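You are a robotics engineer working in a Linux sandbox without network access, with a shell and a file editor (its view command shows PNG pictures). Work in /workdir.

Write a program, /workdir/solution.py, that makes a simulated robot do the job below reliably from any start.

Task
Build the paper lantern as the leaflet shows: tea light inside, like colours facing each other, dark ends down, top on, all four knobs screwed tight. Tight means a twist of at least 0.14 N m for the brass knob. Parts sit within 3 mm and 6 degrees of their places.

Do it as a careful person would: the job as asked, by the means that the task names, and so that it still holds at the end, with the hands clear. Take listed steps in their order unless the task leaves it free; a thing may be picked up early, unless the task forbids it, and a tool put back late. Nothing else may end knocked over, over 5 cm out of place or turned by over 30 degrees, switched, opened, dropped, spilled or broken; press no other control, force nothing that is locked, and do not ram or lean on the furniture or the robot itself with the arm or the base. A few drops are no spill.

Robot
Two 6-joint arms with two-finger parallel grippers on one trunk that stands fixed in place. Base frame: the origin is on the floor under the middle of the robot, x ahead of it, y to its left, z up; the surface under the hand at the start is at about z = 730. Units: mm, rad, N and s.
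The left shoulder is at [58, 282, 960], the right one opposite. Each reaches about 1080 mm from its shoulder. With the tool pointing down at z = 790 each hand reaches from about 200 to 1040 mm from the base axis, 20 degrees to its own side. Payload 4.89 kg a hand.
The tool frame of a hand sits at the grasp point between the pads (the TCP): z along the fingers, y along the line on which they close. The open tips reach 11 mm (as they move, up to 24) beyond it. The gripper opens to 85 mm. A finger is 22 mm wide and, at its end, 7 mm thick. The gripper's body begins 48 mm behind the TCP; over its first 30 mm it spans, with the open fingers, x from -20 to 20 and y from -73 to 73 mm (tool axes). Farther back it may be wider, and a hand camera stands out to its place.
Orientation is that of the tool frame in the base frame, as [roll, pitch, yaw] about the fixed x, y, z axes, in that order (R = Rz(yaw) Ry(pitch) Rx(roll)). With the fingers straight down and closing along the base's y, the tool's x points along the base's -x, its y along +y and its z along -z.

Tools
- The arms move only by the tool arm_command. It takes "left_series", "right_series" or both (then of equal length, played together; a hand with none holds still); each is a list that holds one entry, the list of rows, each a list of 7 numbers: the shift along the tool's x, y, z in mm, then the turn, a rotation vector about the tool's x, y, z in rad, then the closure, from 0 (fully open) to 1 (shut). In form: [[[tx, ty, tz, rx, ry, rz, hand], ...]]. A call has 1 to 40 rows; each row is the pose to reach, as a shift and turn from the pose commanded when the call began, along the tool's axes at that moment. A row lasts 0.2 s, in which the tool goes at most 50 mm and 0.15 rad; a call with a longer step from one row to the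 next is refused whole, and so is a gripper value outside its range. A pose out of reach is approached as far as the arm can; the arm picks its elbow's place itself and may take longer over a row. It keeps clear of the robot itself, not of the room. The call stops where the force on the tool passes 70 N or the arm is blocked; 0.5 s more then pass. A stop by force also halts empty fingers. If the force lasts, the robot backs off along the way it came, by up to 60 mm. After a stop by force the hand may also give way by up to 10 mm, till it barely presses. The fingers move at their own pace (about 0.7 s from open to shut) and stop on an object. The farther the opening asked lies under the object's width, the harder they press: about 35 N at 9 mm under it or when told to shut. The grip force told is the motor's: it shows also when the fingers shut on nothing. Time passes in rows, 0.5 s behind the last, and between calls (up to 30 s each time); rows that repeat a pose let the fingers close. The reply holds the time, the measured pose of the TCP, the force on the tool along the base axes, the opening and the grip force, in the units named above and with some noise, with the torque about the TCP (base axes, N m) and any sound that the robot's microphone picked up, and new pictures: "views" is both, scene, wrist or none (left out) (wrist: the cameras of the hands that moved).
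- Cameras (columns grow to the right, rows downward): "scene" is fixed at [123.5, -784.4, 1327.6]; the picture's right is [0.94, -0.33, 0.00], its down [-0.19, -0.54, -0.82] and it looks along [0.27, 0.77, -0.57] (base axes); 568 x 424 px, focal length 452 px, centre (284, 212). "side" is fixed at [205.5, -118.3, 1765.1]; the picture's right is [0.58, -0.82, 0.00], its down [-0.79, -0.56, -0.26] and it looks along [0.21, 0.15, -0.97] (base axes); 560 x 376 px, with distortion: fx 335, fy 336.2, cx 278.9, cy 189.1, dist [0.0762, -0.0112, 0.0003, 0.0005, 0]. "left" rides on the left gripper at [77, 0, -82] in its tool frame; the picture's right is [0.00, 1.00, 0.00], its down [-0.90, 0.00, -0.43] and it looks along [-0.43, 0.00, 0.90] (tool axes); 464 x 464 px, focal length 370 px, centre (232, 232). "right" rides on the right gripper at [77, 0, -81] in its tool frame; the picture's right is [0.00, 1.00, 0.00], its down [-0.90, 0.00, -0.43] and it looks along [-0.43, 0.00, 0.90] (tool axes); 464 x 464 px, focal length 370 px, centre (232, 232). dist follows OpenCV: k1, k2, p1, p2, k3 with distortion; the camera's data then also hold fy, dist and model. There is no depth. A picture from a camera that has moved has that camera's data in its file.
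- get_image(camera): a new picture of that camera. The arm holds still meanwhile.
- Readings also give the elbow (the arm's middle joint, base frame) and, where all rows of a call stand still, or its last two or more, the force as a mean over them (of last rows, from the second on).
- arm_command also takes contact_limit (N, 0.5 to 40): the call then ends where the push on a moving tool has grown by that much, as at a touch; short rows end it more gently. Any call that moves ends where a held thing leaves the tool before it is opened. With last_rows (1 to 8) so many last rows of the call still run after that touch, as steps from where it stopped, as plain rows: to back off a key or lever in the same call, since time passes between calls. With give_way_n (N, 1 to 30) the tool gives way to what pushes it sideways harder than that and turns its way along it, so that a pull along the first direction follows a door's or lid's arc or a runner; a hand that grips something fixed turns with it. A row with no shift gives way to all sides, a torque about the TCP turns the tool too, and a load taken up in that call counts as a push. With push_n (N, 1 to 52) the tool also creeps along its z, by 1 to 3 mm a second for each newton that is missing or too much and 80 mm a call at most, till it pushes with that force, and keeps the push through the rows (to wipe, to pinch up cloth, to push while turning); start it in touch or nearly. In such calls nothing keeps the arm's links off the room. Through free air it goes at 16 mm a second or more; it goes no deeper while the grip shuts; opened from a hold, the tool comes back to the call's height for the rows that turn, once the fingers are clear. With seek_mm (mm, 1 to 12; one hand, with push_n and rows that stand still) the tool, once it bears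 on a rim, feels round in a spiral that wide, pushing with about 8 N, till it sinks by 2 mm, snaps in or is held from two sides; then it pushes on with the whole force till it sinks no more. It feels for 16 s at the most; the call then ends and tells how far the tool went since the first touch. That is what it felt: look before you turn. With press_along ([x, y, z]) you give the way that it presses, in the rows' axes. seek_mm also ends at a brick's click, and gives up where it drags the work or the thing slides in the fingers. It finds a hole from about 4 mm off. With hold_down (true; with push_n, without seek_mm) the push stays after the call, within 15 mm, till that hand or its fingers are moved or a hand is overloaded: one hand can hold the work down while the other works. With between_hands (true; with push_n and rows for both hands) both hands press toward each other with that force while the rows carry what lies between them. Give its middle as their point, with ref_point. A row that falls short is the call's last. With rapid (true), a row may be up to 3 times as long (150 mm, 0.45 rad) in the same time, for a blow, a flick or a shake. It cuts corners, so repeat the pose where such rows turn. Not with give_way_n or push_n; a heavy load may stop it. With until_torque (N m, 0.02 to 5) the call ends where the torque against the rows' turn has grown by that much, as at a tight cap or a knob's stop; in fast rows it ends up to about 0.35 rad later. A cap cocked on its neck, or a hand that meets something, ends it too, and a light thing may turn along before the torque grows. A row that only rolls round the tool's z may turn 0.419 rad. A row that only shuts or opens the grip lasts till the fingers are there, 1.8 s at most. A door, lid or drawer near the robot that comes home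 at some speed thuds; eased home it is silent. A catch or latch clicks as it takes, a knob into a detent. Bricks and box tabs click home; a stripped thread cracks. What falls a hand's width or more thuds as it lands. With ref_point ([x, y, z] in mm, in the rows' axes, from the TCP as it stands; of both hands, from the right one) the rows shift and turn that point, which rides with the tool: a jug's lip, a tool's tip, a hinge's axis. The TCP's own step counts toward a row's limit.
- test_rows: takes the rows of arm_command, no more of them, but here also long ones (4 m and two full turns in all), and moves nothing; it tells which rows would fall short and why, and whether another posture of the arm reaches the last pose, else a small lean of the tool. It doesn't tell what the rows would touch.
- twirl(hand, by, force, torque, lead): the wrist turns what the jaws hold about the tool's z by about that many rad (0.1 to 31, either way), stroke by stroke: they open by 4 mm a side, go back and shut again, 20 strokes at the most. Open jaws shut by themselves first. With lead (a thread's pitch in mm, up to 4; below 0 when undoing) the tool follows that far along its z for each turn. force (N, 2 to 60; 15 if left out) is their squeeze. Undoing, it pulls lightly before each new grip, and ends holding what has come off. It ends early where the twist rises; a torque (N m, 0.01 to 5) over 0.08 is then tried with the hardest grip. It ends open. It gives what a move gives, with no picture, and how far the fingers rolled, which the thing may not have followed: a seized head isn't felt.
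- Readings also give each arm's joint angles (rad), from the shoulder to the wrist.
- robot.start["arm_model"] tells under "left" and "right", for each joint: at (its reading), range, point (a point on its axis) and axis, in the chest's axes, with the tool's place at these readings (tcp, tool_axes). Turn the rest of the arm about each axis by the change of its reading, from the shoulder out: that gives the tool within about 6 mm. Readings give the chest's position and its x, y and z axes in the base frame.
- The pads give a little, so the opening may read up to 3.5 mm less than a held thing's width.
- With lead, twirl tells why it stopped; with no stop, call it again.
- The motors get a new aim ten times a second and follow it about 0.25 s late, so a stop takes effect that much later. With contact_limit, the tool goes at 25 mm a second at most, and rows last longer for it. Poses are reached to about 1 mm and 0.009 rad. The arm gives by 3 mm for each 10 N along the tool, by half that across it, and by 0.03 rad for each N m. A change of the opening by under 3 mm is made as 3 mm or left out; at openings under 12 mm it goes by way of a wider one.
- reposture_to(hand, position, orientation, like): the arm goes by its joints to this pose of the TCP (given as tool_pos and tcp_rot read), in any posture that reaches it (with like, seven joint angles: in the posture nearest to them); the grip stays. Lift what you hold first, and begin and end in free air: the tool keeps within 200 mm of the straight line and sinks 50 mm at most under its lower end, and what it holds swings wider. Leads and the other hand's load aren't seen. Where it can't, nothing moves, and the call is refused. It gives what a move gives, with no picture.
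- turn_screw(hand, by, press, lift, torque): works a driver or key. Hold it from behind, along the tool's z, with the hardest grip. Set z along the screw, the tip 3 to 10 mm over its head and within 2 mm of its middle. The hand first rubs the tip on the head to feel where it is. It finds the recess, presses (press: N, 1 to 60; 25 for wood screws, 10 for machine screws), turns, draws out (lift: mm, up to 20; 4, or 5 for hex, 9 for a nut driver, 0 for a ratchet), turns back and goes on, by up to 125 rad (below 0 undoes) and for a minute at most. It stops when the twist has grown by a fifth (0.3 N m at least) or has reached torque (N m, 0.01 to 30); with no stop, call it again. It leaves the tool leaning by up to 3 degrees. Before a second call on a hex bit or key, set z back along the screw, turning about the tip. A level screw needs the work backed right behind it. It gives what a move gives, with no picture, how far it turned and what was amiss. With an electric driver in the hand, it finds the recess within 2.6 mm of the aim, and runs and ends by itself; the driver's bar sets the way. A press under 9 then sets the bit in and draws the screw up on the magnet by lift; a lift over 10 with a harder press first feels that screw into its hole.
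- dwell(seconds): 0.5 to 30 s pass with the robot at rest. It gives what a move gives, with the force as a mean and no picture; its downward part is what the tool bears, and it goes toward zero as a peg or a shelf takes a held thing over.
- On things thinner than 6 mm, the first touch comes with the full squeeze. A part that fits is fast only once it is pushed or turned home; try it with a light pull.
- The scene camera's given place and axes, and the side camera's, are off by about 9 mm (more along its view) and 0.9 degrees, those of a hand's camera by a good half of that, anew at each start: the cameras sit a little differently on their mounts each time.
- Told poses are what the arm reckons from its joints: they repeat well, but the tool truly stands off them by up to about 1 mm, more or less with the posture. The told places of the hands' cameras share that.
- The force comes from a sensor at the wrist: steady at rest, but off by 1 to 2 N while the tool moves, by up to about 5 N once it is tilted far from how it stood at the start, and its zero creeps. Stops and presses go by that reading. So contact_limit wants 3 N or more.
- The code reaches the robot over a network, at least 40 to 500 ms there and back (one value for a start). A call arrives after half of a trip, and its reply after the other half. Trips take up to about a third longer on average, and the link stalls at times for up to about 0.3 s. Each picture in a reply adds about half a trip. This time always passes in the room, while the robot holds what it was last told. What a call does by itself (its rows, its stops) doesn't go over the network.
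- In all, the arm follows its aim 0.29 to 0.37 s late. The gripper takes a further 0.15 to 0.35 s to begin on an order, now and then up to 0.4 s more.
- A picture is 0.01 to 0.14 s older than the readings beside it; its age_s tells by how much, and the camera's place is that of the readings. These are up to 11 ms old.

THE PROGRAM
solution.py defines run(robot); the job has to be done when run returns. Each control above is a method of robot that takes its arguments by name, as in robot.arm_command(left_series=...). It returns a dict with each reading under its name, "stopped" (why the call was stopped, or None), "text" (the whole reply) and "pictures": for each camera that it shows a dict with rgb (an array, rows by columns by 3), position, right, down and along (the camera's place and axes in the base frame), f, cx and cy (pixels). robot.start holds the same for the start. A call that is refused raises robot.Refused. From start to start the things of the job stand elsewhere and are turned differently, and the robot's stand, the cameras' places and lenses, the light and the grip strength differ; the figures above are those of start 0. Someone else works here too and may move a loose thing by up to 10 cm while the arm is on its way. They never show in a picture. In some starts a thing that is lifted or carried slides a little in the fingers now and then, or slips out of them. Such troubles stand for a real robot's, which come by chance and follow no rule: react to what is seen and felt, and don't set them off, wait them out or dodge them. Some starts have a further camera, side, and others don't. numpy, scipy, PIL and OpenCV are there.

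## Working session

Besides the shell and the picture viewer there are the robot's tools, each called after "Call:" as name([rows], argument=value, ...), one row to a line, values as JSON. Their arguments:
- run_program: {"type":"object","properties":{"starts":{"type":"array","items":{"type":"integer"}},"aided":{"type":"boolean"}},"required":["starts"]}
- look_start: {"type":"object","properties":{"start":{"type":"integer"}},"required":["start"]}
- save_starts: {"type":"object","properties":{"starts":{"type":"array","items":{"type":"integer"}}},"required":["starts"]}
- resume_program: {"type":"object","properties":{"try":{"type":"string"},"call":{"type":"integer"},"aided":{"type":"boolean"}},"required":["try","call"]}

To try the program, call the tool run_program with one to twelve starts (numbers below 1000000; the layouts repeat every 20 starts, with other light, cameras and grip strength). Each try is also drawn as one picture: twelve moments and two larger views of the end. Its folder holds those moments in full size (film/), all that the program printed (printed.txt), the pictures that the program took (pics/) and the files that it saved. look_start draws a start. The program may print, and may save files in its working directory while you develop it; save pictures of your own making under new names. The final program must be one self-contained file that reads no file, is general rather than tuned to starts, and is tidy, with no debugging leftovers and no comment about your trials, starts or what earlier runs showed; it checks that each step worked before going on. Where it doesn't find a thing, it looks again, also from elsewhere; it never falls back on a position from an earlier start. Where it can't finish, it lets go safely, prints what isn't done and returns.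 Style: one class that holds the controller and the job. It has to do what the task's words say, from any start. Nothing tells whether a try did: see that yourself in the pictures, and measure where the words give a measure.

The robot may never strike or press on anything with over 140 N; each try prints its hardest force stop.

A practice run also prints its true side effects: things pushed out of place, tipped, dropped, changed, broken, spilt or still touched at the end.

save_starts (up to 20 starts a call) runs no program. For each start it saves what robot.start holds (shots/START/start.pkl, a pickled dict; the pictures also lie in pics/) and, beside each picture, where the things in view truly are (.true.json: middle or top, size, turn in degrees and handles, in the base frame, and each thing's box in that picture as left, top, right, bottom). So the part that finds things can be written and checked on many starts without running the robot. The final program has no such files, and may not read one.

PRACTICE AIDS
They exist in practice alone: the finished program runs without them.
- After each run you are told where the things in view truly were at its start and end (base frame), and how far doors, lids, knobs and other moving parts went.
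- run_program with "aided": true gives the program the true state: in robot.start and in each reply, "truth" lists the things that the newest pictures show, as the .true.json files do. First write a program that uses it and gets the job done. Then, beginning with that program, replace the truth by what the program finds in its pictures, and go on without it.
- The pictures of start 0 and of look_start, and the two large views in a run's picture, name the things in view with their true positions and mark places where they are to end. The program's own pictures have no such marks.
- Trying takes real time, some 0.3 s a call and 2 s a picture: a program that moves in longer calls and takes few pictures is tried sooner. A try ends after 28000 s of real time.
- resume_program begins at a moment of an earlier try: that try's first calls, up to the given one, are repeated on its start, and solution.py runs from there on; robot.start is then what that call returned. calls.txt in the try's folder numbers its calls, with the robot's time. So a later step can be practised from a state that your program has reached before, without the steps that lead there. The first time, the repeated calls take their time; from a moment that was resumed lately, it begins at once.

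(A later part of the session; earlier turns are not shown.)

```bash
cd /workdir && ls && wc -l solution.py && cat q5.py && cat pl.py && ls runs* 2>/dev/null | tail -20
```

```text
__pycache__
callof.py
cases.pkl
dev.py
devtail.py
ed.py
ex1.py
ex10.py
ex2.py
ex3.py
ex4.py
ex5.py
ex6.py
ex6base.py
ex7.py
ex8.py
ex9.py
final_v1.py
fix2.py
fix3.py
fix6.pkl
fixlong.py
g1.py
g10.py
g11.py
g12.py
g13.py
g14.py
g15.py
g16.py
g2.py
g3.py
g4.py
g5.py
g6.py
g7.py
g8.py
g9.py
h1.py
h2.py
h3.py
h4.py
h5.py
h6.py
h7.py
h8.py
hunted.pkl
k1.py
k2.py
knobsets.pkl
lg.sh
lib.py
lint.py
mk.sh
mont.py
old1
old2
old3
old4
old5
old6
old7
pics
pl.py
pq.py
q1.py
q2.py
q3.py
q4.py
q5.py
q6.py
runs
shots
sm.sh
solution.py
src
start0
t1.py
t10.py
t2.py
t3.py
t4.py
t5.py
t6.py
t7.py
t8.py
t9.py
v
x0.py
x1.py
x2.py
x3.py
x4.py
x5.py
2076 solution.py
from q1 import *
run=sys.argv[1]
C={h:calib(run,h) for h in ('left','right')}
exec("".join(open(f).read() for f in sorted(glob.glob("/workdir/src/[h-z]_*.py"))), G)
B=G['LanternBuilder']; b=B.__new__(B); b.held=None; b.things=[]
b.lantern=C['right'][1]; b.built=[(BASE,shift())]; steps=leaflet()
L=[(n,h,Record(tool=tool_at(f),f=f)) for n,h,f,c in pics(run)]
out=[]; last=None
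for (n,h,s),(m,g,t) in zip(L,L[1:]):
    if h==g and s.tool[2,2]<-0.995 and t.tool[2,2]<-0.995 and abs(abs(hand_yaw(s.tool)-hand_yaw(t.tool))-1.3)<0.03 and 920<s.tool[2,3]<970 and abs(s.tool[2,3]-t.tool[2,3])<3 and n>75:
        b.arm=Record(hand=h,table=C[h][1][2,3]); b.lantern=at_height(b.lantern,b.arm.table)
        if not steps: break
        it=iter([recast(shot_of(x.f),C[h][0]) for x in (s,t)]); b.look=lambda *a: next(it)
        _fit=G['fit']; log=[]
        def f(*a,**k):
            r=_fit(*a,**k)
            if getattr(a[1],'name','')==steps[0].part.name: log.append((r.support,r.frame[2,3]-b.seat_of(steps[0])[2,3]))
            return r
        G['fit']=f; hgt=b.sight_seat(steps[0]); G['fit']=_fit
        out.append(f'{steps[0].part.name[:3]} {log[0][0]:.2f}/{log[0][1]:.1f}'+('' if len(log)==1 else f'[{max(log)[0]:.2f}/{max(log)[1]:.1f}]')+('' if hgt is not None and hgt<=2.5 else f'!{n}'))
        if hgt is not None and hgt<=2.5: st=steps.pop(0); b.built.append((st.part,st.seat))
print(run[-3:],' | '.join(out))
import sys,glob,json,os,re
from dev import *
def pics(run):
    out=[]
    calls={int(l.split()[0]):(float(l.split()[1]),l.split()[3]) for l in open(f'runs/{run}/calls.txt') if l[0].isdigit()}
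    for f in glob.glob(f'runs/{run}/pics/*.json'):
        n,h=os.path.basename(f)[:-5].split('_'); n=int(n)
        if h in('left','right') and n>0: out.append((n,h,f,calls.get(n,(0,''))))
    return sorted(out)
def tool_at(f):
    mount=shift(77,0,-81.5)
    mount[:3,:3]=np.column_stack([(0,1,0),(-np.cos(CAMERA_LEAN),0,-np.sin(CAMERA_LEAN)),(-np.sin(CAMERA_LEAN),0,np.cos(CAMERA_LEAN))])
    return camera_pose(json.load(open(f)))@inverse(mount)
def shot_of(f):
    j=json.load(open(f)); j['rgb']=cv2.imread(f[:-4]+'png')[:,:,::-1]
    cam=camera_pose(j); mount=shift(77,0,-81.5)
    mount[:3,:3]=np.column_stack([(0,1,0),(-np.cos(CAMERA_LEAN),0,-np.sin(CAMERA_LEAN)),(-np.sin(CAMERA_LEAN),0,np.cos(CAMERA_LEAN))])
    return make_shot(j,cam@inverse(mount),85,mount)
if __name__=='__main__':
    run,a,b=sys.argv[1],int(sys.argv[2]),int(sys.argv[3])
    for n,h,f,c in pics(run):
        if a<=n<=b:
            s=shot_of(f); print(n,h[0],c[0],s.tool[:3,3].round(),'z',s.tool[:3,2].round(2),f'yaw {hand_yaw(s.tool):.2f}','at',on_plane(s,s.centre,741).round()[:2],'d',round(length(on_plane(s,s.centre,741)-s.camera[:3,3])))
039_start9
040_start13
041_start9
042_start13
043_start9
044_start13
045_start40
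045_start42
045_start51
046_start40
047_start100
047_start101
047_start102
047_start103
047_start104
047_start105
047_start106
047_start107
047_start108
047_start109
```

```bash
cd /workdir && sed -n 1,700p solution.py
```

```text
"""Builds the paper lantern: tea light, posts, panels, top and knobs, in the leaflet's order.

Units are mm, rad and N. Poses are 4x4 matrices. Parts are found by fitting their edges in the
pictures of the hand cameras, whose mounts are calibrated at the start of each run.
"""
from collections import Counter
from contextlib import suppress
from itertools import islice, product, takewhile
from types import SimpleNamespace

import cv2
import numpy as np
from scipy import fft, sparse
from scipy.optimize import least_squares
from scipy.sparse.csgraph import dijkstra
from scipy.spatial.transform import Rotation


class Record(SimpleNamespace):
    """Named values; two records are equal only if they are the same one."""
    __eq__, __ne__, __hash__ = object.__eq__, object.__ne__, object.__hash__


# ---------------------------------------------------------------------------------------- poses

def pose(position=(0, 0, 0), turn=(0, 0, 0)):
    """Pose from a position and a rotation vector."""
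    result = np.eye(4)
    result[:3, :3] = cv2.Rodrigues(np.array(turn, float))[0]
    result[:3, 3] = position
    return result


def shift(x=0.0, y=0.0, z=0.0):
    return pose((x, y, z))


def spin(x=0.0, y=0.0, z=0.0):
    return pose(turn=(x, y, z))


def upright(x, y, z, yaw=0.0):
    return pose((x, y, z), (0, 0, yaw))


def at_height(frame, z):
    return shift(z=z - frame[2, 3]) @ frame


def inverse(frame):
    result = np.eye(4)
    result[:3, :3] = frame[:3, :3].T
    result[:3, 3] = -frame[:3, :3].T @ frame[:3, 3]
    return result


def apply(frame, points):
    return np.asarray(points, float) @ frame[:3, :3].T + frame[:3, 3]


def turn_of(frame):
    return Rotation.from_matrix(frame[:3, :3]).as_rotvec()


def yaw_of(frame):
    return np.arctan2(frame[1, 0], frame[0, 0])


def apart(first, second):
    """How much two poses differ, in mm; a turn counts on a lever of 60 mm."""
    change = inverse(first) @ second
    return length(change[:3, 3]) + 60 * length(turn_of(change))


def wrap(angle, period=2 * np.pi):
    return (angle + period / 2) % period - period / 2


def length(vector):
    return np.linalg.norm(vector, axis=-1)


def unit(vector):
    return vector / (length(vector)[..., None] + 1e-12)


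# --------------------------------------------------------------------------------- edge models

def path(corners, step=3.0, trim=1.0):
    """Points along a polyline, as rows of position and direction."""
    corners = np.array(corners, float)
    rows = []
    for a, b in zip(corners[:-1], corners[1:]):
        span = length(b - a)
        count = max(1, round((span - 2 * trim) / step))
        along = trim + (np.arange(count) + 0.5) * (span - 2 * trim) / count
        way = (b - a) / span
        rows.append(np.hstack([a + along[:, None] * way, np.tile(way, (count, 1))]))
    return np.vstack(rows)


def rectangle(half_x, half_y, z, at=(0, 0), **spacing):
    signs = [(1, 1), (-1, 1), (-1, -1), (1, -1), (1, 1)]
    return path([(at[0] + i * half_x, at[1] + j * half_y, z) for i, j in signs], **spacing)


def circle(radius, z, at=(0, 0), count=16):
    angle = np.arange(count) * 2 * np.pi / count
    cos, sin = np.cos(angle), np.sin(angle)
    return np.column_stack([at[0] + radius * cos, at[1] + radius * sin, z + 0 * cos, -sin, cos, 0 * cos])


def lathe(profile, at=(0, 0)):
    """Surface points of a convex turned shape, from its (radius, height) profile."""
    return np.vstack([circle(radius, z, at, 36)[:, :3] for radius, z in profile])


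def block(half_x, half_y, low, high, at=(0, 0)):
    return np.array([[at[0] - half_x, at[1] - half_y, low], [at[0] + half_x, at[1] + half_y, high]], float)


def model(edges=(), hulls=(), blocks=(), marks=None, period=np.pi / 2, **handling):
    """A shape: its sharp edges, convex pieces seen by their outline, blocks that fill it, the level
    edges by which it is searched for, and the turn after which it looks the same (0 if round)."""
    edges = np.vstack([np.zeros((0, 6)), *edges])
    return Record(edges=edges, hulls=list(hulls), solids=[(np.eye(4), np.array(blocks))], period=period,
                  marks=edges if marks is None else np.vstack(marks), **handling)


def solids_of(part, frame):
    return [(frame @ place, blocks) for place, blocks in part.solids]


def assembly(pieces, period=np.pi / 2):
    """One shape from several, each given with its pose in the whole."""
    def carried(lines, place):
        return np.hstack([apply(place, lines[:, :3]), lines[:, 3:] @ place[:3, :3].T])

    whole = model([carried(part.edges, place) for part, place in pieces],
                  [apply(place, hull) for part, place in pieces for hull in part.hulls],
                  marks=[carried(part.marks, place) for part, place in pieces], period=period)
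    whole.solids = [solid for part, place in pieces for solid in solids_of(part, place)]
    return whole


def skin(solids, step):
    """Points all over the solids, about step apart."""
    points = []
    for frame, blocks in solids:
        for low, high in blocks:
            ranges = [np.linspace(a, b, int(np.ceil((b - a) / step)) + 1) for a, b in zip(low, high)]
            grid = np.stack(np.meshgrid(*ranges), -1).reshape(-1, 3)
            points.append(apply(frame, grid[np.any((grid == low) | (grid == high), axis=1)]))
    return np.vstack(points)


def gap(frame, blocks, points):
    """The least distance from the points to the blocks."""
    local = apply(inverse(frame), points)[:, None]
    return length(np.maximum(np.maximum(blocks[:, 0] - local, local - blocks[:, 1]), 0)).min(initial=np.inf)


# --------------------------------------------------------------------------------------- parts
# A part's frame has its origin in the middle of its foot and z up. A part that is handled also has:
# width (between the fingers, along its y), waist (the height at which the fingers aim), grip (the
# TCP's height when it is taken from above), height, and peek (where it is held, from its seat and
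# with y outward, so that the camera sees both it and the seat).

TABLE_HEIGHT = 730.0
CORNERS = [(50, 50), (50, -50), (-50, 50), (-50, -50)]
BASE_HEIGHT, SOCKET_FLOOR, ROD_HEIGHT = 22.0, 17.0, 144.5
POST_HEIGHT, PANEL_HEIGHT, PLATE_HEIGHT, HANDLE_HEIGHT = 110.0, 104.0, 8.0, 46.0
LIGHT_HEIGHT, KNOB_HEIGHT, BOARD_HEIGHT, RACK_HEIGHT = 17.0, 21.5, 8.0, 36.0
WALL_HEIGHT = SOCKET_FLOOR + POST_HEIGHT
SLOT_PITCH = 45.0
RACK_SLOTS = [shift(0, (k - 1.5) * SLOT_PITCH, BOARD_HEIGHT) for k in range(4)]
PANEL_SPANS = (PANEL_HEIGHT, 88.0)
THREAD_PITCH = 0.8


def base_model():
    face = [rectangle(68, 68, BASE_HEIGHT, trim=3), circle(20, BASE_HEIGHT, count=32),
            *(rectangle(9.8, 9.8, BASE_HEIGHT, at, step=4, trim=1.5) for at in CORNERS)]
    rod = [(2.3, BASE_HEIGHT), (2.3, ROD_HEIGHT - 15), (2.5, ROD_HEIGHT - 1.3), (1.2, ROD_HEIGHT)]
    blocks = [block(68, 68, 0, SOCKET_FLOOR), *(block(1.5, 1.5, SOCKET_FLOOR, ROD_HEIGHT - 1, at) for at in CORNERS)]
    return model(face, [lathe(rod, at) for at in CORNERS], blocks, name="base")


def light_model():
    blocks = [*(block(*half, 0, LIGHT_HEIGHT) for half in ((17, 8), (13, 13), (8, 17))), block(3, 3, 0, 35)]
    return model([circle(19, LIGHT_HEIGHT, count=48)], [lathe([(19, 0), (19, LIGHT_HEIGHT)])], blocks,
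                 period=0, shade=0.8,
                 name="tea light", width=38.0, grip=30.0, waist=11.0, height=LIGHT_HEIGHT, peek=(0, 0, 170))


def post_model():
    quarter = [(8.8, 1.75), (8.8, 8.8), (1.75, 8.8), (1.75, 4.9), (-1.75, 4.9)]
    ring = np.vstack([apply(spin(z=k * np.pi / 2), [(x, y, 0) for x, y in quarter]) for k in range(4)])
    ring = np.vstack([ring, ring[:1]])
    head = [path(ring + (0, 0, POST_HEIGHT), 1.5, 0.7), circle(3.25, POST_HEIGHT)]
    sides = [path([(x, y, 0), (x, y, POST_HEIGHT)], 6, 2) for x, y, _ in ring[:-1] if max(abs(x), abs(y)) > 8]
    blocks = [block(4.9, 4.9, 0, POST_HEIGHT),
              *(block(3.52, 3.52, 0, POST_HEIGHT, 0.1055 * np.array(at)) for at in CORNERS)]
    return model([*head, *sides, path(ring, 1.5, 0.7)], blocks=blocks, marks=head,
                 name="post", width=17.6, grip=100.0, waist=90.0, height=POST_HEIGHT, peek=(0, 0, 160))


def panel_model():
    head = [path([(-44, y, PANEL_HEIGHT), (44, y, PANEL_HEIGHT)], 2.5) for y in (-1.15, 1.15)]
    rest = [path([(-44, y, PANEL_HEIGHT), (-44, y, 0), (44, y, 0), (44, y, PANEL_HEIGHT)], 4) for y in (-1.15, 1.15)]
    ends = [path([(x, -1, z), (x, 1, z)], 0.3, 0.4) for x in (-44, 44) for z in (0, PANEL_HEIGHT)]
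    return model([*head, *rest, *ends], blocks=[block(44, 1.15, 0, PANEL_HEIGHT)], marks=head, period=np.pi,
                 name="panel", width=2.3, grip=94.0, waist=85.0, height=PANEL_HEIGHT, peek=(0, 27, 145))


def top_model():
    face = [rectangle(68, 68, PLATE_HEIGHT, trim=3), rectangle(36, 36, PLATE_HEIGHT, trim=3),
            *(circle(3.05, PLATE_HEIGHT, at) for at in CORNERS)]
    ring = circle(1, 0, count=24)[:, :2]
    bar = [(x, y, HANDLE_HEIGHT - 7 + z) for x in (-49, 49) for y, z in 4.6 * np.sign(ring.round(6)) + 2.4 * ring]
    blocks = [block(51, 6, HANDLE_HEIGHT - 13, HANDLE_HEIGHT - 1),
              *(block(7, 7, PLATE_HEIGHT, HANDLE_HEIGHT - 13, (x, 0)) for x in (-43, 43)),
              *(block(16, 68, 0, PLATE_HEIGHT, (x, 0)) for x in (-52, 52)),
              *(block(68, 16, 0, PLATE_HEIGHT, (0, y)) for y in (-52, 52))]
    return model(face, [np.array(bar)], blocks, [*face, rectangle(51, 7, HANDLE_HEIGHT - 4, trim=3)], np.pi,
                 name="top", width=14.0, grip=44.0, waist=38.0, height=HANDLE_HEIGHT, peek=(30, 0, 40))


def knob_model():
    collar, body = lathe([(7, 0), (7, 3.2)]), lathe([(7.6, 3), (10.6, 6), (10.6, 15.5), (6.9, KNOB_HEIGHT)])
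    ribs = [(9.2, 4.6, -0.8), *((10.6, z, 0) for z in np.arange(7.5, 15, 1.5)), (9.8, 16.8, 0.55), (8.6, 18.7, 0.55)]
    flutes = [spin(z=turn) @ shift(radius, 0, z) @ spin(y=-slope)
              for turn in np.arange(60) * np.pi / 30 for radius, z, slope in ribs]
    return model([circle(6.8, KNOB_HEIGHT, count=20), circle(6.8, 0, count=20)], [collar, body],
                 [block(7.2, 7.2, 4, 17), block(4.8, 4.8, 0, KNOB_HEIGHT)], period=0,
                 flutes=np.array(flutes), resting_tilts=(1.03, 1.53, 2.13), shade=0.6,
                 name="knob", width=21.0, grip=28.0, waist=11.0, height=KNOB_HEIGHT, peek=(25, 0, 44))


def holder_model():
    pegs = [block(2, 2, 0, top, (x, y)) for x in (-75, -25, 25, 75) for y, top in ((62, 38), (-65, 14))]
    return model([rectangle(99.6, 94.8, BOARD_HEIGHT, trim=3)], blocks=[block(99.6, 94.8, 0, BOARD_HEIGHT), *pegs],
                 period=np.pi, name="post holder", height=BOARD_HEIGHT)


def rack_model():
    faces = [rectangle(64.8, 95, BOARD_HEIGHT, trim=3), rectangle(55, 85, RACK_HEIGHT, trim=3)]
    return model(faces, blocks=[block(64.8, 95, 0, BOARD_HEIGHT), block(55, 85, 0, RACK_HEIGHT)],
                 period=np.pi, name="panel rack", height=RACK_HEIGHT)


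BASE, LIGHT, POST, PANEL, TOP = base_model(), light_model(), post_model(), panel_model(), top_model()
KNOB, HOLDER, RACK = knob_model(), holder_model(), rack_model()
LARGE = (RACK, HOLDER, TOP)


def rack_with(slots):
    """The rack with panels in these slots."""
    return assembly([(RACK, shift()), *((PANEL, RACK_SLOTS[slot]) for slot in slots)], np.pi)


def loose(part, frame, colour=None, fallen=False, slot=None):
    return Record(part=part, frame=frame, colour=colour, fallen=fallen, slot=slot)


def middle_of(part, frame):
    return apply(frame, (0, 0, part.height / 2))


def head_of(part):
    """The part as far as it shows from above."""
    return Record(**{**vars(part), "edges": part.marks})


def turned_over(part, frame):
    return frame @ shift(z=part.height) @ spin(y=np.pi)


def stands(frame):
    return frame[2, 2] > 0.99


def panel_edges(frame):
    """Frames in the middles of a panel's head, one side, foot and other side, with z pointing outward."""
    middle = frame @ shift(z=PANEL_HEIGHT / 2)
    return [middle @ spin(y=k * np.pi / 2) @ shift(z=PANEL_SPANS[k % 2] / 2) for k in range(4)]


def leaflet():
    """The steps in their order: which hand brings which part to which seat in the base's frame."""
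    def step(hand, part, seat, colour=None):
        return Record(hand=hand, part=part, seat=seat, colour=colour, begun=False, handlings=0)

    sides = [(-1, "orange"), (0, "pink"), (1, "orange"), (2, "pink")]
    return [step("right", LIGHT, shift(z=SOCKET_FLOOR)),
            *(step("right", POST, shift(*at, SOCKET_FLOOR)) for at in CORNERS),
            *(step("left", PANEL, spin(z=k * np.pi / 2) @ shift(0, 50, BASE_HEIGHT), colour) for k, colour in sides),
            step("left", TOP, upright(0, 0, WALL_HEIGHT, np.pi / 2)),
            *(step("right", KNOB, shift(*at, WALL_HEIGHT + PLATE_HEIGHT)) for at in CORNERS)]


# ------------------------------------------------------------------------------------ the hand

HANDS = ("left", "right")
FULL_OPENING = 85.0
FINGER_HALF_WIDTH = 11.0
CAMERA_PLACE = np.array([77.0, 0.0, -82.0])
CAMERA_LEAN = 0.445
STAND = np.array([block(3, 560, 720, 800, (160, 0))])


def hand_down(x, y, z, yaw=0.0, lean=0.0):
    """A tool pose with the fingers down. At yaw 0 the camera is on the robot's side; a positive
    lean tips the wrist away from the camera's side."""
    return upright(x, y, z, yaw) @ spin(y=np.pi + lean)


def hand_yaw(tool):
    return np.arctan2(-tool[0, 1], tool[1, 1])


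def halfway(first, second):
    """The tool pose between two others that turns the wrist the way that it can."""
    tilts = [turn_of(inverse(hand_down(0, 0, 0, hand_yaw(tool))) @ tool) for tool in (first, second)]
    level = hand_down(*(first[:3, 3] + second[:3, 3]) / 2, (hand_yaw(first) + hand_yaw(second)) / 2)
    return level @ pose(turn=np.mean(tilts, axis=0))


def viewpoint(target, distance, yaw=0.0, lean=CAMERA_LEAN):
    """The tool pose from which the camera has target in the middle of its picture, this far away."""
    along = np.array([-np.sin(CAMERA_LEAN), 0, np.cos(CAMERA_LEAN)])
    return hand_down(*target, yaw, lean) @ shift(*-(CAMERA_PLACE + distance * along))


def tip_depth(opening):
    """How far the finger tips reach beyond the TCP."""
    return np.sqrt(57.0 ** 2 - (opening / 2 - 6.3) ** 2) - 33.0


def finger_blocks(opening):
    tip = tip_depth(opening)
    return np.array([block(half_x, half_y, low, high, (0, side * (opening / 2 + half_y - 0.5)))
                     for side in (-1, 1)
                     for half_x, half_y, low, high in ((12, 4.5, tip - 39, tip + 1), (10, 8, tip - 39, tip - 5),
                                                       (19, 16, -90, tip - 37))])


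def hand_blocks(opening):
    """Fingers, body, camera with its bracket, and the arm's last link."""
    return np.array([*finger_blocks(opening), block(20, 65, -105, -48), block(48, 40, -200, -85, (-9, 0)),
                     block(50, 15, -115, -72, (52, 0)), block(70, 70, -330, -200)])


def wrist_solid(tool, side):
    """The two links that lead from the forearm to the hand; side is 1 for the left arm and -1 for the right one."""
< truncated lines 356-410 >
    eye = shot.camera[:3, 3]
    return eye + rays * (z - eye[2]) / np.minimum(rays[..., 2:], -1e-3)


def sample(image, pixels):
    grid = np.asarray(pixels, np.float32)
    flat = grid.reshape(-1, grid.shape[-2], 2)
    values = cv2.remap(image, flat, None, cv2.INTER_LINEAR, borderMode=cv2.BORDER_REPLICATE)
    return values.reshape(grid.shape[:-1] + image.shape[2:])


def hidden(eye, points, screens):
    """Which points have a block between them and the eye."""
    result = np.zeros(len(points), bool)
    for frame, blocks in screens:
        into = inverse(frame)
        start = apply(into, eye)
        rays = apply(into, points) - start
        reach = 1 - 0.3 / length(rays)
        rays[np.abs(rays) < 1e-9] = 1e-9
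        a, b = (blocks[:, :1] + 0.1 - start) / rays, (blocks[:, 1:] - 0.1 - start) / rays
        enter, leave = np.minimum(a, b).max(2), np.maximum(a, b).min(2)
        result |= np.any((enter < leave) & (enter < reach) & (leave > 0), axis=0)
    return result


def visible(shot, points, screens=(), border=4):
    """Which points lie in the picture with no block between them and the camera."""
    pixels = project(shot, points)
    size = np.array(shot.rgb.shape[1::-1])
    seen = np.all((pixels > border) & (pixels < size - 1 - border), axis=1)
    seen &= apply(inverse(shot.camera), points)[:, 2] > 20
    return seen & ~hidden(shot.camera[:3, 3], points, [*shot.screens, *screens])


def outline(shot, frame, hull, step=4.0):
    """Points, about step pixels apart, on the outline of a convex shape, in the shape's frame."""
    pixels = project(shot, apply(frame, hull)).astype(np.float32)
    order = cv2.convexHull(pixels, returnPoints=False).ravel()
    order = np.append(order, order[0])
    run = np.concatenate([[0], np.cumsum(length(np.diff(pixels[order], axis=0)))])
    places = np.linspace(0, run[-1], int(np.clip(run[-1] / step, 16, 120)), endpoint=False)
    side = np.clip(np.searchsorted(run, places, "right") - 1, 0, len(order) - 2)
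    part = (places - run[side]) / np.maximum(run[side + 1] - run[side], 1e-6)
    a, b = hull[order[side]], hull[order[side + 1]]
    return np.hstack([a + part[:, None] * (b - a), unit(b - a)])


def edges_in_view(shot, part, frame, screens=()):
    """The part's sharp edges and the outline of its convex pieces, where nothing hides them."""
    rims = [outline(shot, frame, hull) for hull in part.hulls]
    shapes = [project(shot, apply(frame, rim[:, :3])).astype(np.float32) for rim in rims]
    for k, (rim, shape) in enumerate(zip(rims, shapes)):
        others = shapes[:k] + shapes[k + 1:]
        rims[k] = rim[[all(cv2.pointPolygonTest(other, pixel, False) < 0 for other in others)
                       for pixel in shape.tolist()]]
    edges = np.vstack([part.edges, *rims])
    return edges[visible(shot, apply(frame, edges[:, :3]), [*solids_of(part, frame), *screens])]


def match_edges(shot, part, frame, reach, screens=()):
    """For each model edge point in view, the picture edge that lies within reach pixels of it."""
    edges = edges_in_view(shot, part, frame, screens)
    points = apply(frame, edges[:, :3])
    pixels = project(shot, points)
    along = unit(project(shot, points + 0.2 * edges[:, 3:] @ frame[:3, :3].T) - pixels)
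    across = along[:, ::-1] * (1, -1)
    if not len(edges):
        return Record(points=points, pixels=pixels, across=across, weight=np.zeros(0), offset=np.zeros(0))
    steps = np.arange(-np.ceil(reach) - 1.5, np.ceil(reach) + 1.6, 0.5)
    line = pixels[:, None] + steps[None, :, None] * across[:, None]
    profile = sum(sample(shot.image, line + k * along[:, None]) for k in (-1.2, 0, 1.2)) / 3
    slope = length(profile[:, 2:] - profile[:, :-2]) / (profile[:, :, 0].mean(1, keepdims=True) + 25)
    left, middle, right = slope[:, :-2], slope[:, 1:-1], slope[:, 2:]
    places = steps[2:-2] + 0.25 * (right - left) / np.maximum(2 * middle - left - right, 1e-6)
    strength = np.where((middle >= left) & (middle > right), middle, 0)
    best = np.argmax(np.sqrt(strength) * np.exp(-np.minimum(places / reach, 9) ** 2), axis=1)
    rows = np.arange(len(edges))
    weight = np.clip((strength[rows, best] - 0.02) / 0.04, 0, 1)
    offset = np.where(weight > 0, places[rows, best], 0)
    return Record(points=edges[:, :3], pixels=pixels + offset[:, None] * across, across=across,
                  weight=weight, offset=offset)


def misfit(shot, frame, match):
    return np.sum((project(shot, apply(frame, match.points)) - match.pixels) * match.across, axis=1)


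def adjust(scene, spread, reach=6.0):
    """Fits parameters to the pictures' edges, by reweighted least squares from coarse to fine.

    scene(values) lists (shot, part, frame, screens); spread is each value's expected size.
    Gives the values, the share of the model's edges that were met, and their number.
    """
    spread = np.asarray(spread, float)
    values = np.zeros(len(spread))
    reaches = [r for r in (12.0, 8.0, 5.5, 3.5) if r <= reach * 1.1] + [2.5, 1.8, 1.5]
    for now in reaches:
        matches = [match_edges(*view[:3], now, view[3]) for view in scene(values * spread)]
        weight = np.concatenate([match.weight for match in matches])

        def errors(at):
            return np.concatenate([misfit(view[0], view[2], match)
                                   for view, match in zip(scene(at * spread), matches)])

        error = errors(values)
        slopes = np.column_stack([(errors(values + 1e-3 * way) - error) / 1e-3 for way in np.eye(len(spread))])
        step = np.zeros(len(spread))
        for width in (now, now / 2, now / 3, now / 4):
            trust = weight / (1 + ((error + slopes @ step) / width) ** 2) ** 2
            normal = slopes.T @ (slopes * trust[:, None]) + np.eye(len(spread))
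            step = -np.linalg.solve(normal, slopes.T @ (trust * error) + values)
        values += step
    met = np.sum(weight * (np.abs(errors(values)) < 0.9))
    return Record(values=values * spread, support=met / max(len(weight), 1), count=met)


def fit(shots, part, frame, spread, reach=6.0, screens=(), pivot=0.0):
    """Refines a part's pose. spread says how far it may be off along its own axes, and about them
    at the height pivot."""
    spread = np.asarray(spread, float)
    free = np.flatnonzero(spread)

    def moved(values):
        change = np.zeros(6)
        change[free] = values
        return frame @ shift(z=pivot) @ pose(change[:3], change[3:]) @ shift(z=-pivot)

    result = adjust(lambda values: [(shot, part, moved(values), screens) for shot in shots], spread[free], reach)
    result.frame = moved(result.values)
    return result


def level_grid(middle, half, cell, z):
    """Points of a square level grid, as rows (y) by columns (x) by 3."""
    steps = np.arange(-round(half / cell), round(half / cell) + 1) * cell
    x, y = np.meshgrid(middle[0] + steps, middle[1] + steps)
    return np.stack([x, y, np.full_like(x, z)], -1)


def edge_directions(image, faint):
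    """Edge strength (0 to 1) and doubled direction of the slope, as complex numbers."""
    scale = 8 * (cv2.blur(image[..., 0], (7, 7)) + 25)[..., None]
    slope = cv2.Sobel(image, cv2.CV_32F, 1, 0) / scale + 1j * cv2.Sobel(image, cv2.CV_32F, 0, 1) / scale
    field = (slope ** 2).sum(-1)
    return (field / (np.abs(field) + faint ** 2)).astype(np.complex64)


def edge_field(shot, grid):
    """The edge directions of the picture laid on a grid."""
    pixels = project(shot, grid)
    inside = np.all((pixels > 2) & (pixels < np.array(shot.rgb.shape[1::-1]) - 3), axis=-1)
    return edge_directions(cv2.GaussianBlur(sample(shot.image, pixels), (0, 0), 0.6), 0.035) * inside


def search(shot, part, z, middle, radius, yaw=0.0, swing=np.pi, count=4):
    """The likeliest level poses of a part at height z, within radius of middle and swing of yaw."""
    size = length(part.marks[:, :2]).max()
    cell = max(length(shot.camera[:3, 3] - (*middle[:2], z + part.marks[:, 2].max())) / shot.f, size / 70, 0.5)
    heights = np.round(part.marks[:, 2] / 2) * 2
    levels = np.unique(heights)
    grid = level_grid(middle, radius + size + 3 * cell, cell, z)
    shape = (fft.next_fast_len(len(grid)),) * 2
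    spectra = [fft.fft2(edge_field(shot, grid + (0, 0, level)), shape) for level in levels]
    swing = min(swing, part.period / 2)
    turns = max(1, int(np.ceil(swing * size / cell)))
    best, best_yaw = np.full(grid.shape[:2], -1.0), np.zeros(grid.shape[:2])
    for angle in yaw + (2 * np.arange(turns) + 1 - turns) * swing / turns:
        turn = spin(z=angle)
        cells = np.round(apply(turn, part.marks[:, :3])[:, :2] / cell).astype(int)
        ways = apply(turn, part.marks[:, 3:])
        normals = -(ways[:, 0] + 1j * ways[:, 1]) ** 2
        total = 0
        for level, spectrum in zip(levels, spectra):
            on = heights == level
            stamp = np.zeros(shape, np.complex64)
            np.add.at(stamp, (cells[on, 1], cells[on, 0]), normals[on])
            total = total + spectrum * fft.fft2(stamp).conj()
        score = fft.ifft2(total).real[:len(grid), :len(grid)] / len(cells)
        best_yaw[score > best] = angle
        best = np.maximum(best, score)
    best[length(grid[..., :2] - middle[:2]) > radius] = -1
    found = []
    while len(found) < count and best.max() > 0.12:
        at = np.unravel_index(best.argmax(), best.shape)
        found.append(Record(frame=upright(*grid[at], best_yaw[at]), score=best[at]))
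        best[length(grid - grid[at]) < max(3 * cell, size / 12)] = -1
    return found


def find(shot, part, z, middle, radius, yaw=0.0, swing=np.pi, screens=(), count=4):
    """Searches for a part that stands level at height z and fits it; the best candidates first."""
    fits = [fit([shot], part, hit.frame, [3, 3, 0.3, 0, 0, 0.05 * (part.period > 0)], 3.5, screens)
            for hit in search(shot, part, z, middle, radius, yaw, swing, count)]
    return sorted(fits, key=lambda result: -result.count)


def find_base(shot, middle, radius, yaw=0.0, swing=np.pi):
    """The base as a camera that isn't calibrated yet sees it: at another height, and tilted."""
    spread = [3, 3, 6, 0.015, 0.015, 0.05]
    fits = [fit([shot], BASE, hit.frame, spread, 5.5)
            for rise in (-12, 0, 12) for hit in search(shot, BASE, TABLE_HEIGHT + rise, middle, radius, yaw, swing, 2)]
    best = max(fits, key=lambda result: result.count, default=None)
    best = best and fit([shot], BASE, best.frame, spread, 3.5)
    return best.frame if best and best.support > 0.7 and best.count > 150 else None


def recast(shot, mount_fix):
    return Record(**{**vars(shot), "camera": shot.camera @ mount_fix})


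def solve_mount(shots, frames):
    """The camera's true place on its mount, from the base's apparent poses in several shots.
    Gives the correction to the camera's pose, the base's pose and each shot's support."""
    relative = [inverse(shot.camera) @ frame for shot, frame in zip(shots, frames)]
    start = upright(*np.median([frame[:3, 3] for frame in frames], axis=0), yaw_of(frames[0]))

    def unpack(values):
        return pose(values[:3], values[3:6]), start @ upright(*values[6:])

    def errors(values):
        fix, base = unpack(values)
        gaps = [inverse(base) @ shot.camera @ fix @ seen for shot, seen in zip(shots, relative)]
        return np.concatenate([*(np.append(gap[:3, 3], 150 * turn_of(gap)) for gap in gaps),
                               values[:3] / 20, values[3:6] * 20])

    rough = least_squares(errors, np.zeros(10), loss="soft_l1", f_scale=0.5).x

    def scene(values):
        fix, base = unpack(rough + values)
        return [(recast(shot, fix), BASE, base, ()) for shot in shots]

    fix, base = unpack(rough + adjust(scene, [3, 3, 3, 0.01, 0.01, 0.01, 3, 3, 3, 0.01], 3.5).values)
    return fix, base, [support(recast(shot, fix), BASE, base) for shot in shots]


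def support(shot, part, frame, screens=()):
    """The share of a part's edges in view that the picture shows where they should be."""
    match = match_edges(shot, part, frame, 1.5, screens)
    return np.sum(match.weight * (np.abs(match.offset) < 1.0)) / max(len(match.weight), 1)



# ------------------------------------------------------------------------- recognising the parts

def brass_spots(shot, z):
    """Where, at height z, the picture shows patches of brass with the size and shape of a knob."""
    rgb = cv2.GaussianBlur(shot.rgb, (0, 0), 0.8)
    grey = rgb[np.ptp(rgb, axis=2) < 0.25 * rgb.max(axis=2)]
    red, green, blue = np.moveaxis(rgb / unit(np.median(grey, axis=0)), 2, 0)
    light = red + green + blue + 20
    yellow = (np.minimum(red, green) - blue) / light
    rows, columns = np.indices(light.shape)
    _, _, stats, seeds = cv2.connectedComponentsWithStats((yellow > 0.16).astype(np.uint8))
    spots = []
    for seed, area in zip(seeds[1:], stats[1:, cv2.CC_STAT_AREA]):
        size = KNOB.width * shot.f / apply(inverse(shot.camera), on_plane(shot, seed, z))[2]
        if not 0.08 < area / size ** 2 < 1.6:
            continue
        away = np.hypot(columns - seed[0], rows - seed[1]) / size
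        ring = (away > 0.9) & (away < 1.3)
        metal = (yellow > np.median(yellow[ring]) / 2 + 0.1) | (light > 1.45 * np.median(light[ring]))
        metal = cv2.morphologyEx((metal & (away < 1.1)).astype(np.uint8), cv2.MORPH_CLOSE, np.ones((3, 3)))
        contours = cv2.findContours(metal, cv2.RETR_EXTERNAL, cv2.CHAIN_APPROX_SIMPLE)[0]
        if contours:
            middle, sides, _ = cv2.minAreaRect(max(contours, key=lambda c: cv2.pointPolygonTest(c, seed, True)))
            spot = on_plane(shot, middle, z)
            if min(sides) > 0.6 * size and max(sides) < 1.6 * size and all(length(spot - s) > 8 for s in spots):
                spots.append(spot)
    return spots


def crossing(shots, points):
    """The point that is nearest to the rays from each shot's camera through its point."""
    eyes = [shot.camera[:3, 3] for shot in shots]
    across = [np.eye(3) - np.outer(way, way) for way in unit(np.subtract(points, eyes))]
    pull = 1e-3 * np.eye(3)
    return np.linalg.solve(sum(across) + pull, sum(a @ eye for a, eye in zip(across, eyes)) + pull @ points[0])


def flute_score(shot, frame):
    """How well the grain of a picture runs along the flutes of a knob in this pose."""
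    outward, _, ways, points = np.moveaxis((frame @ KNOB.flutes)[:, :3], 2, 0)
    facing = np.sum(outward * unit(shot.camera[:3, 3] - points), axis=1)
    pixels = project(shot, points)
    along = unit(project(shot, points + 0.2 * ways) - pixels)
    over, down = ((sample(shot.image, pixels + way) - sample(shot.image, pixels - way))[:, 0] ** 2
                  for way in (along[:, ::-1] * (1, -1), along))
    faint = (0.025 * (sample(shot.image, pixels)[:, 0] + 25)) ** 2
    return np.sum((facing > 0.4) * facing * (over - down) / (over + down + faint)) / (0.25 * len(points))
```

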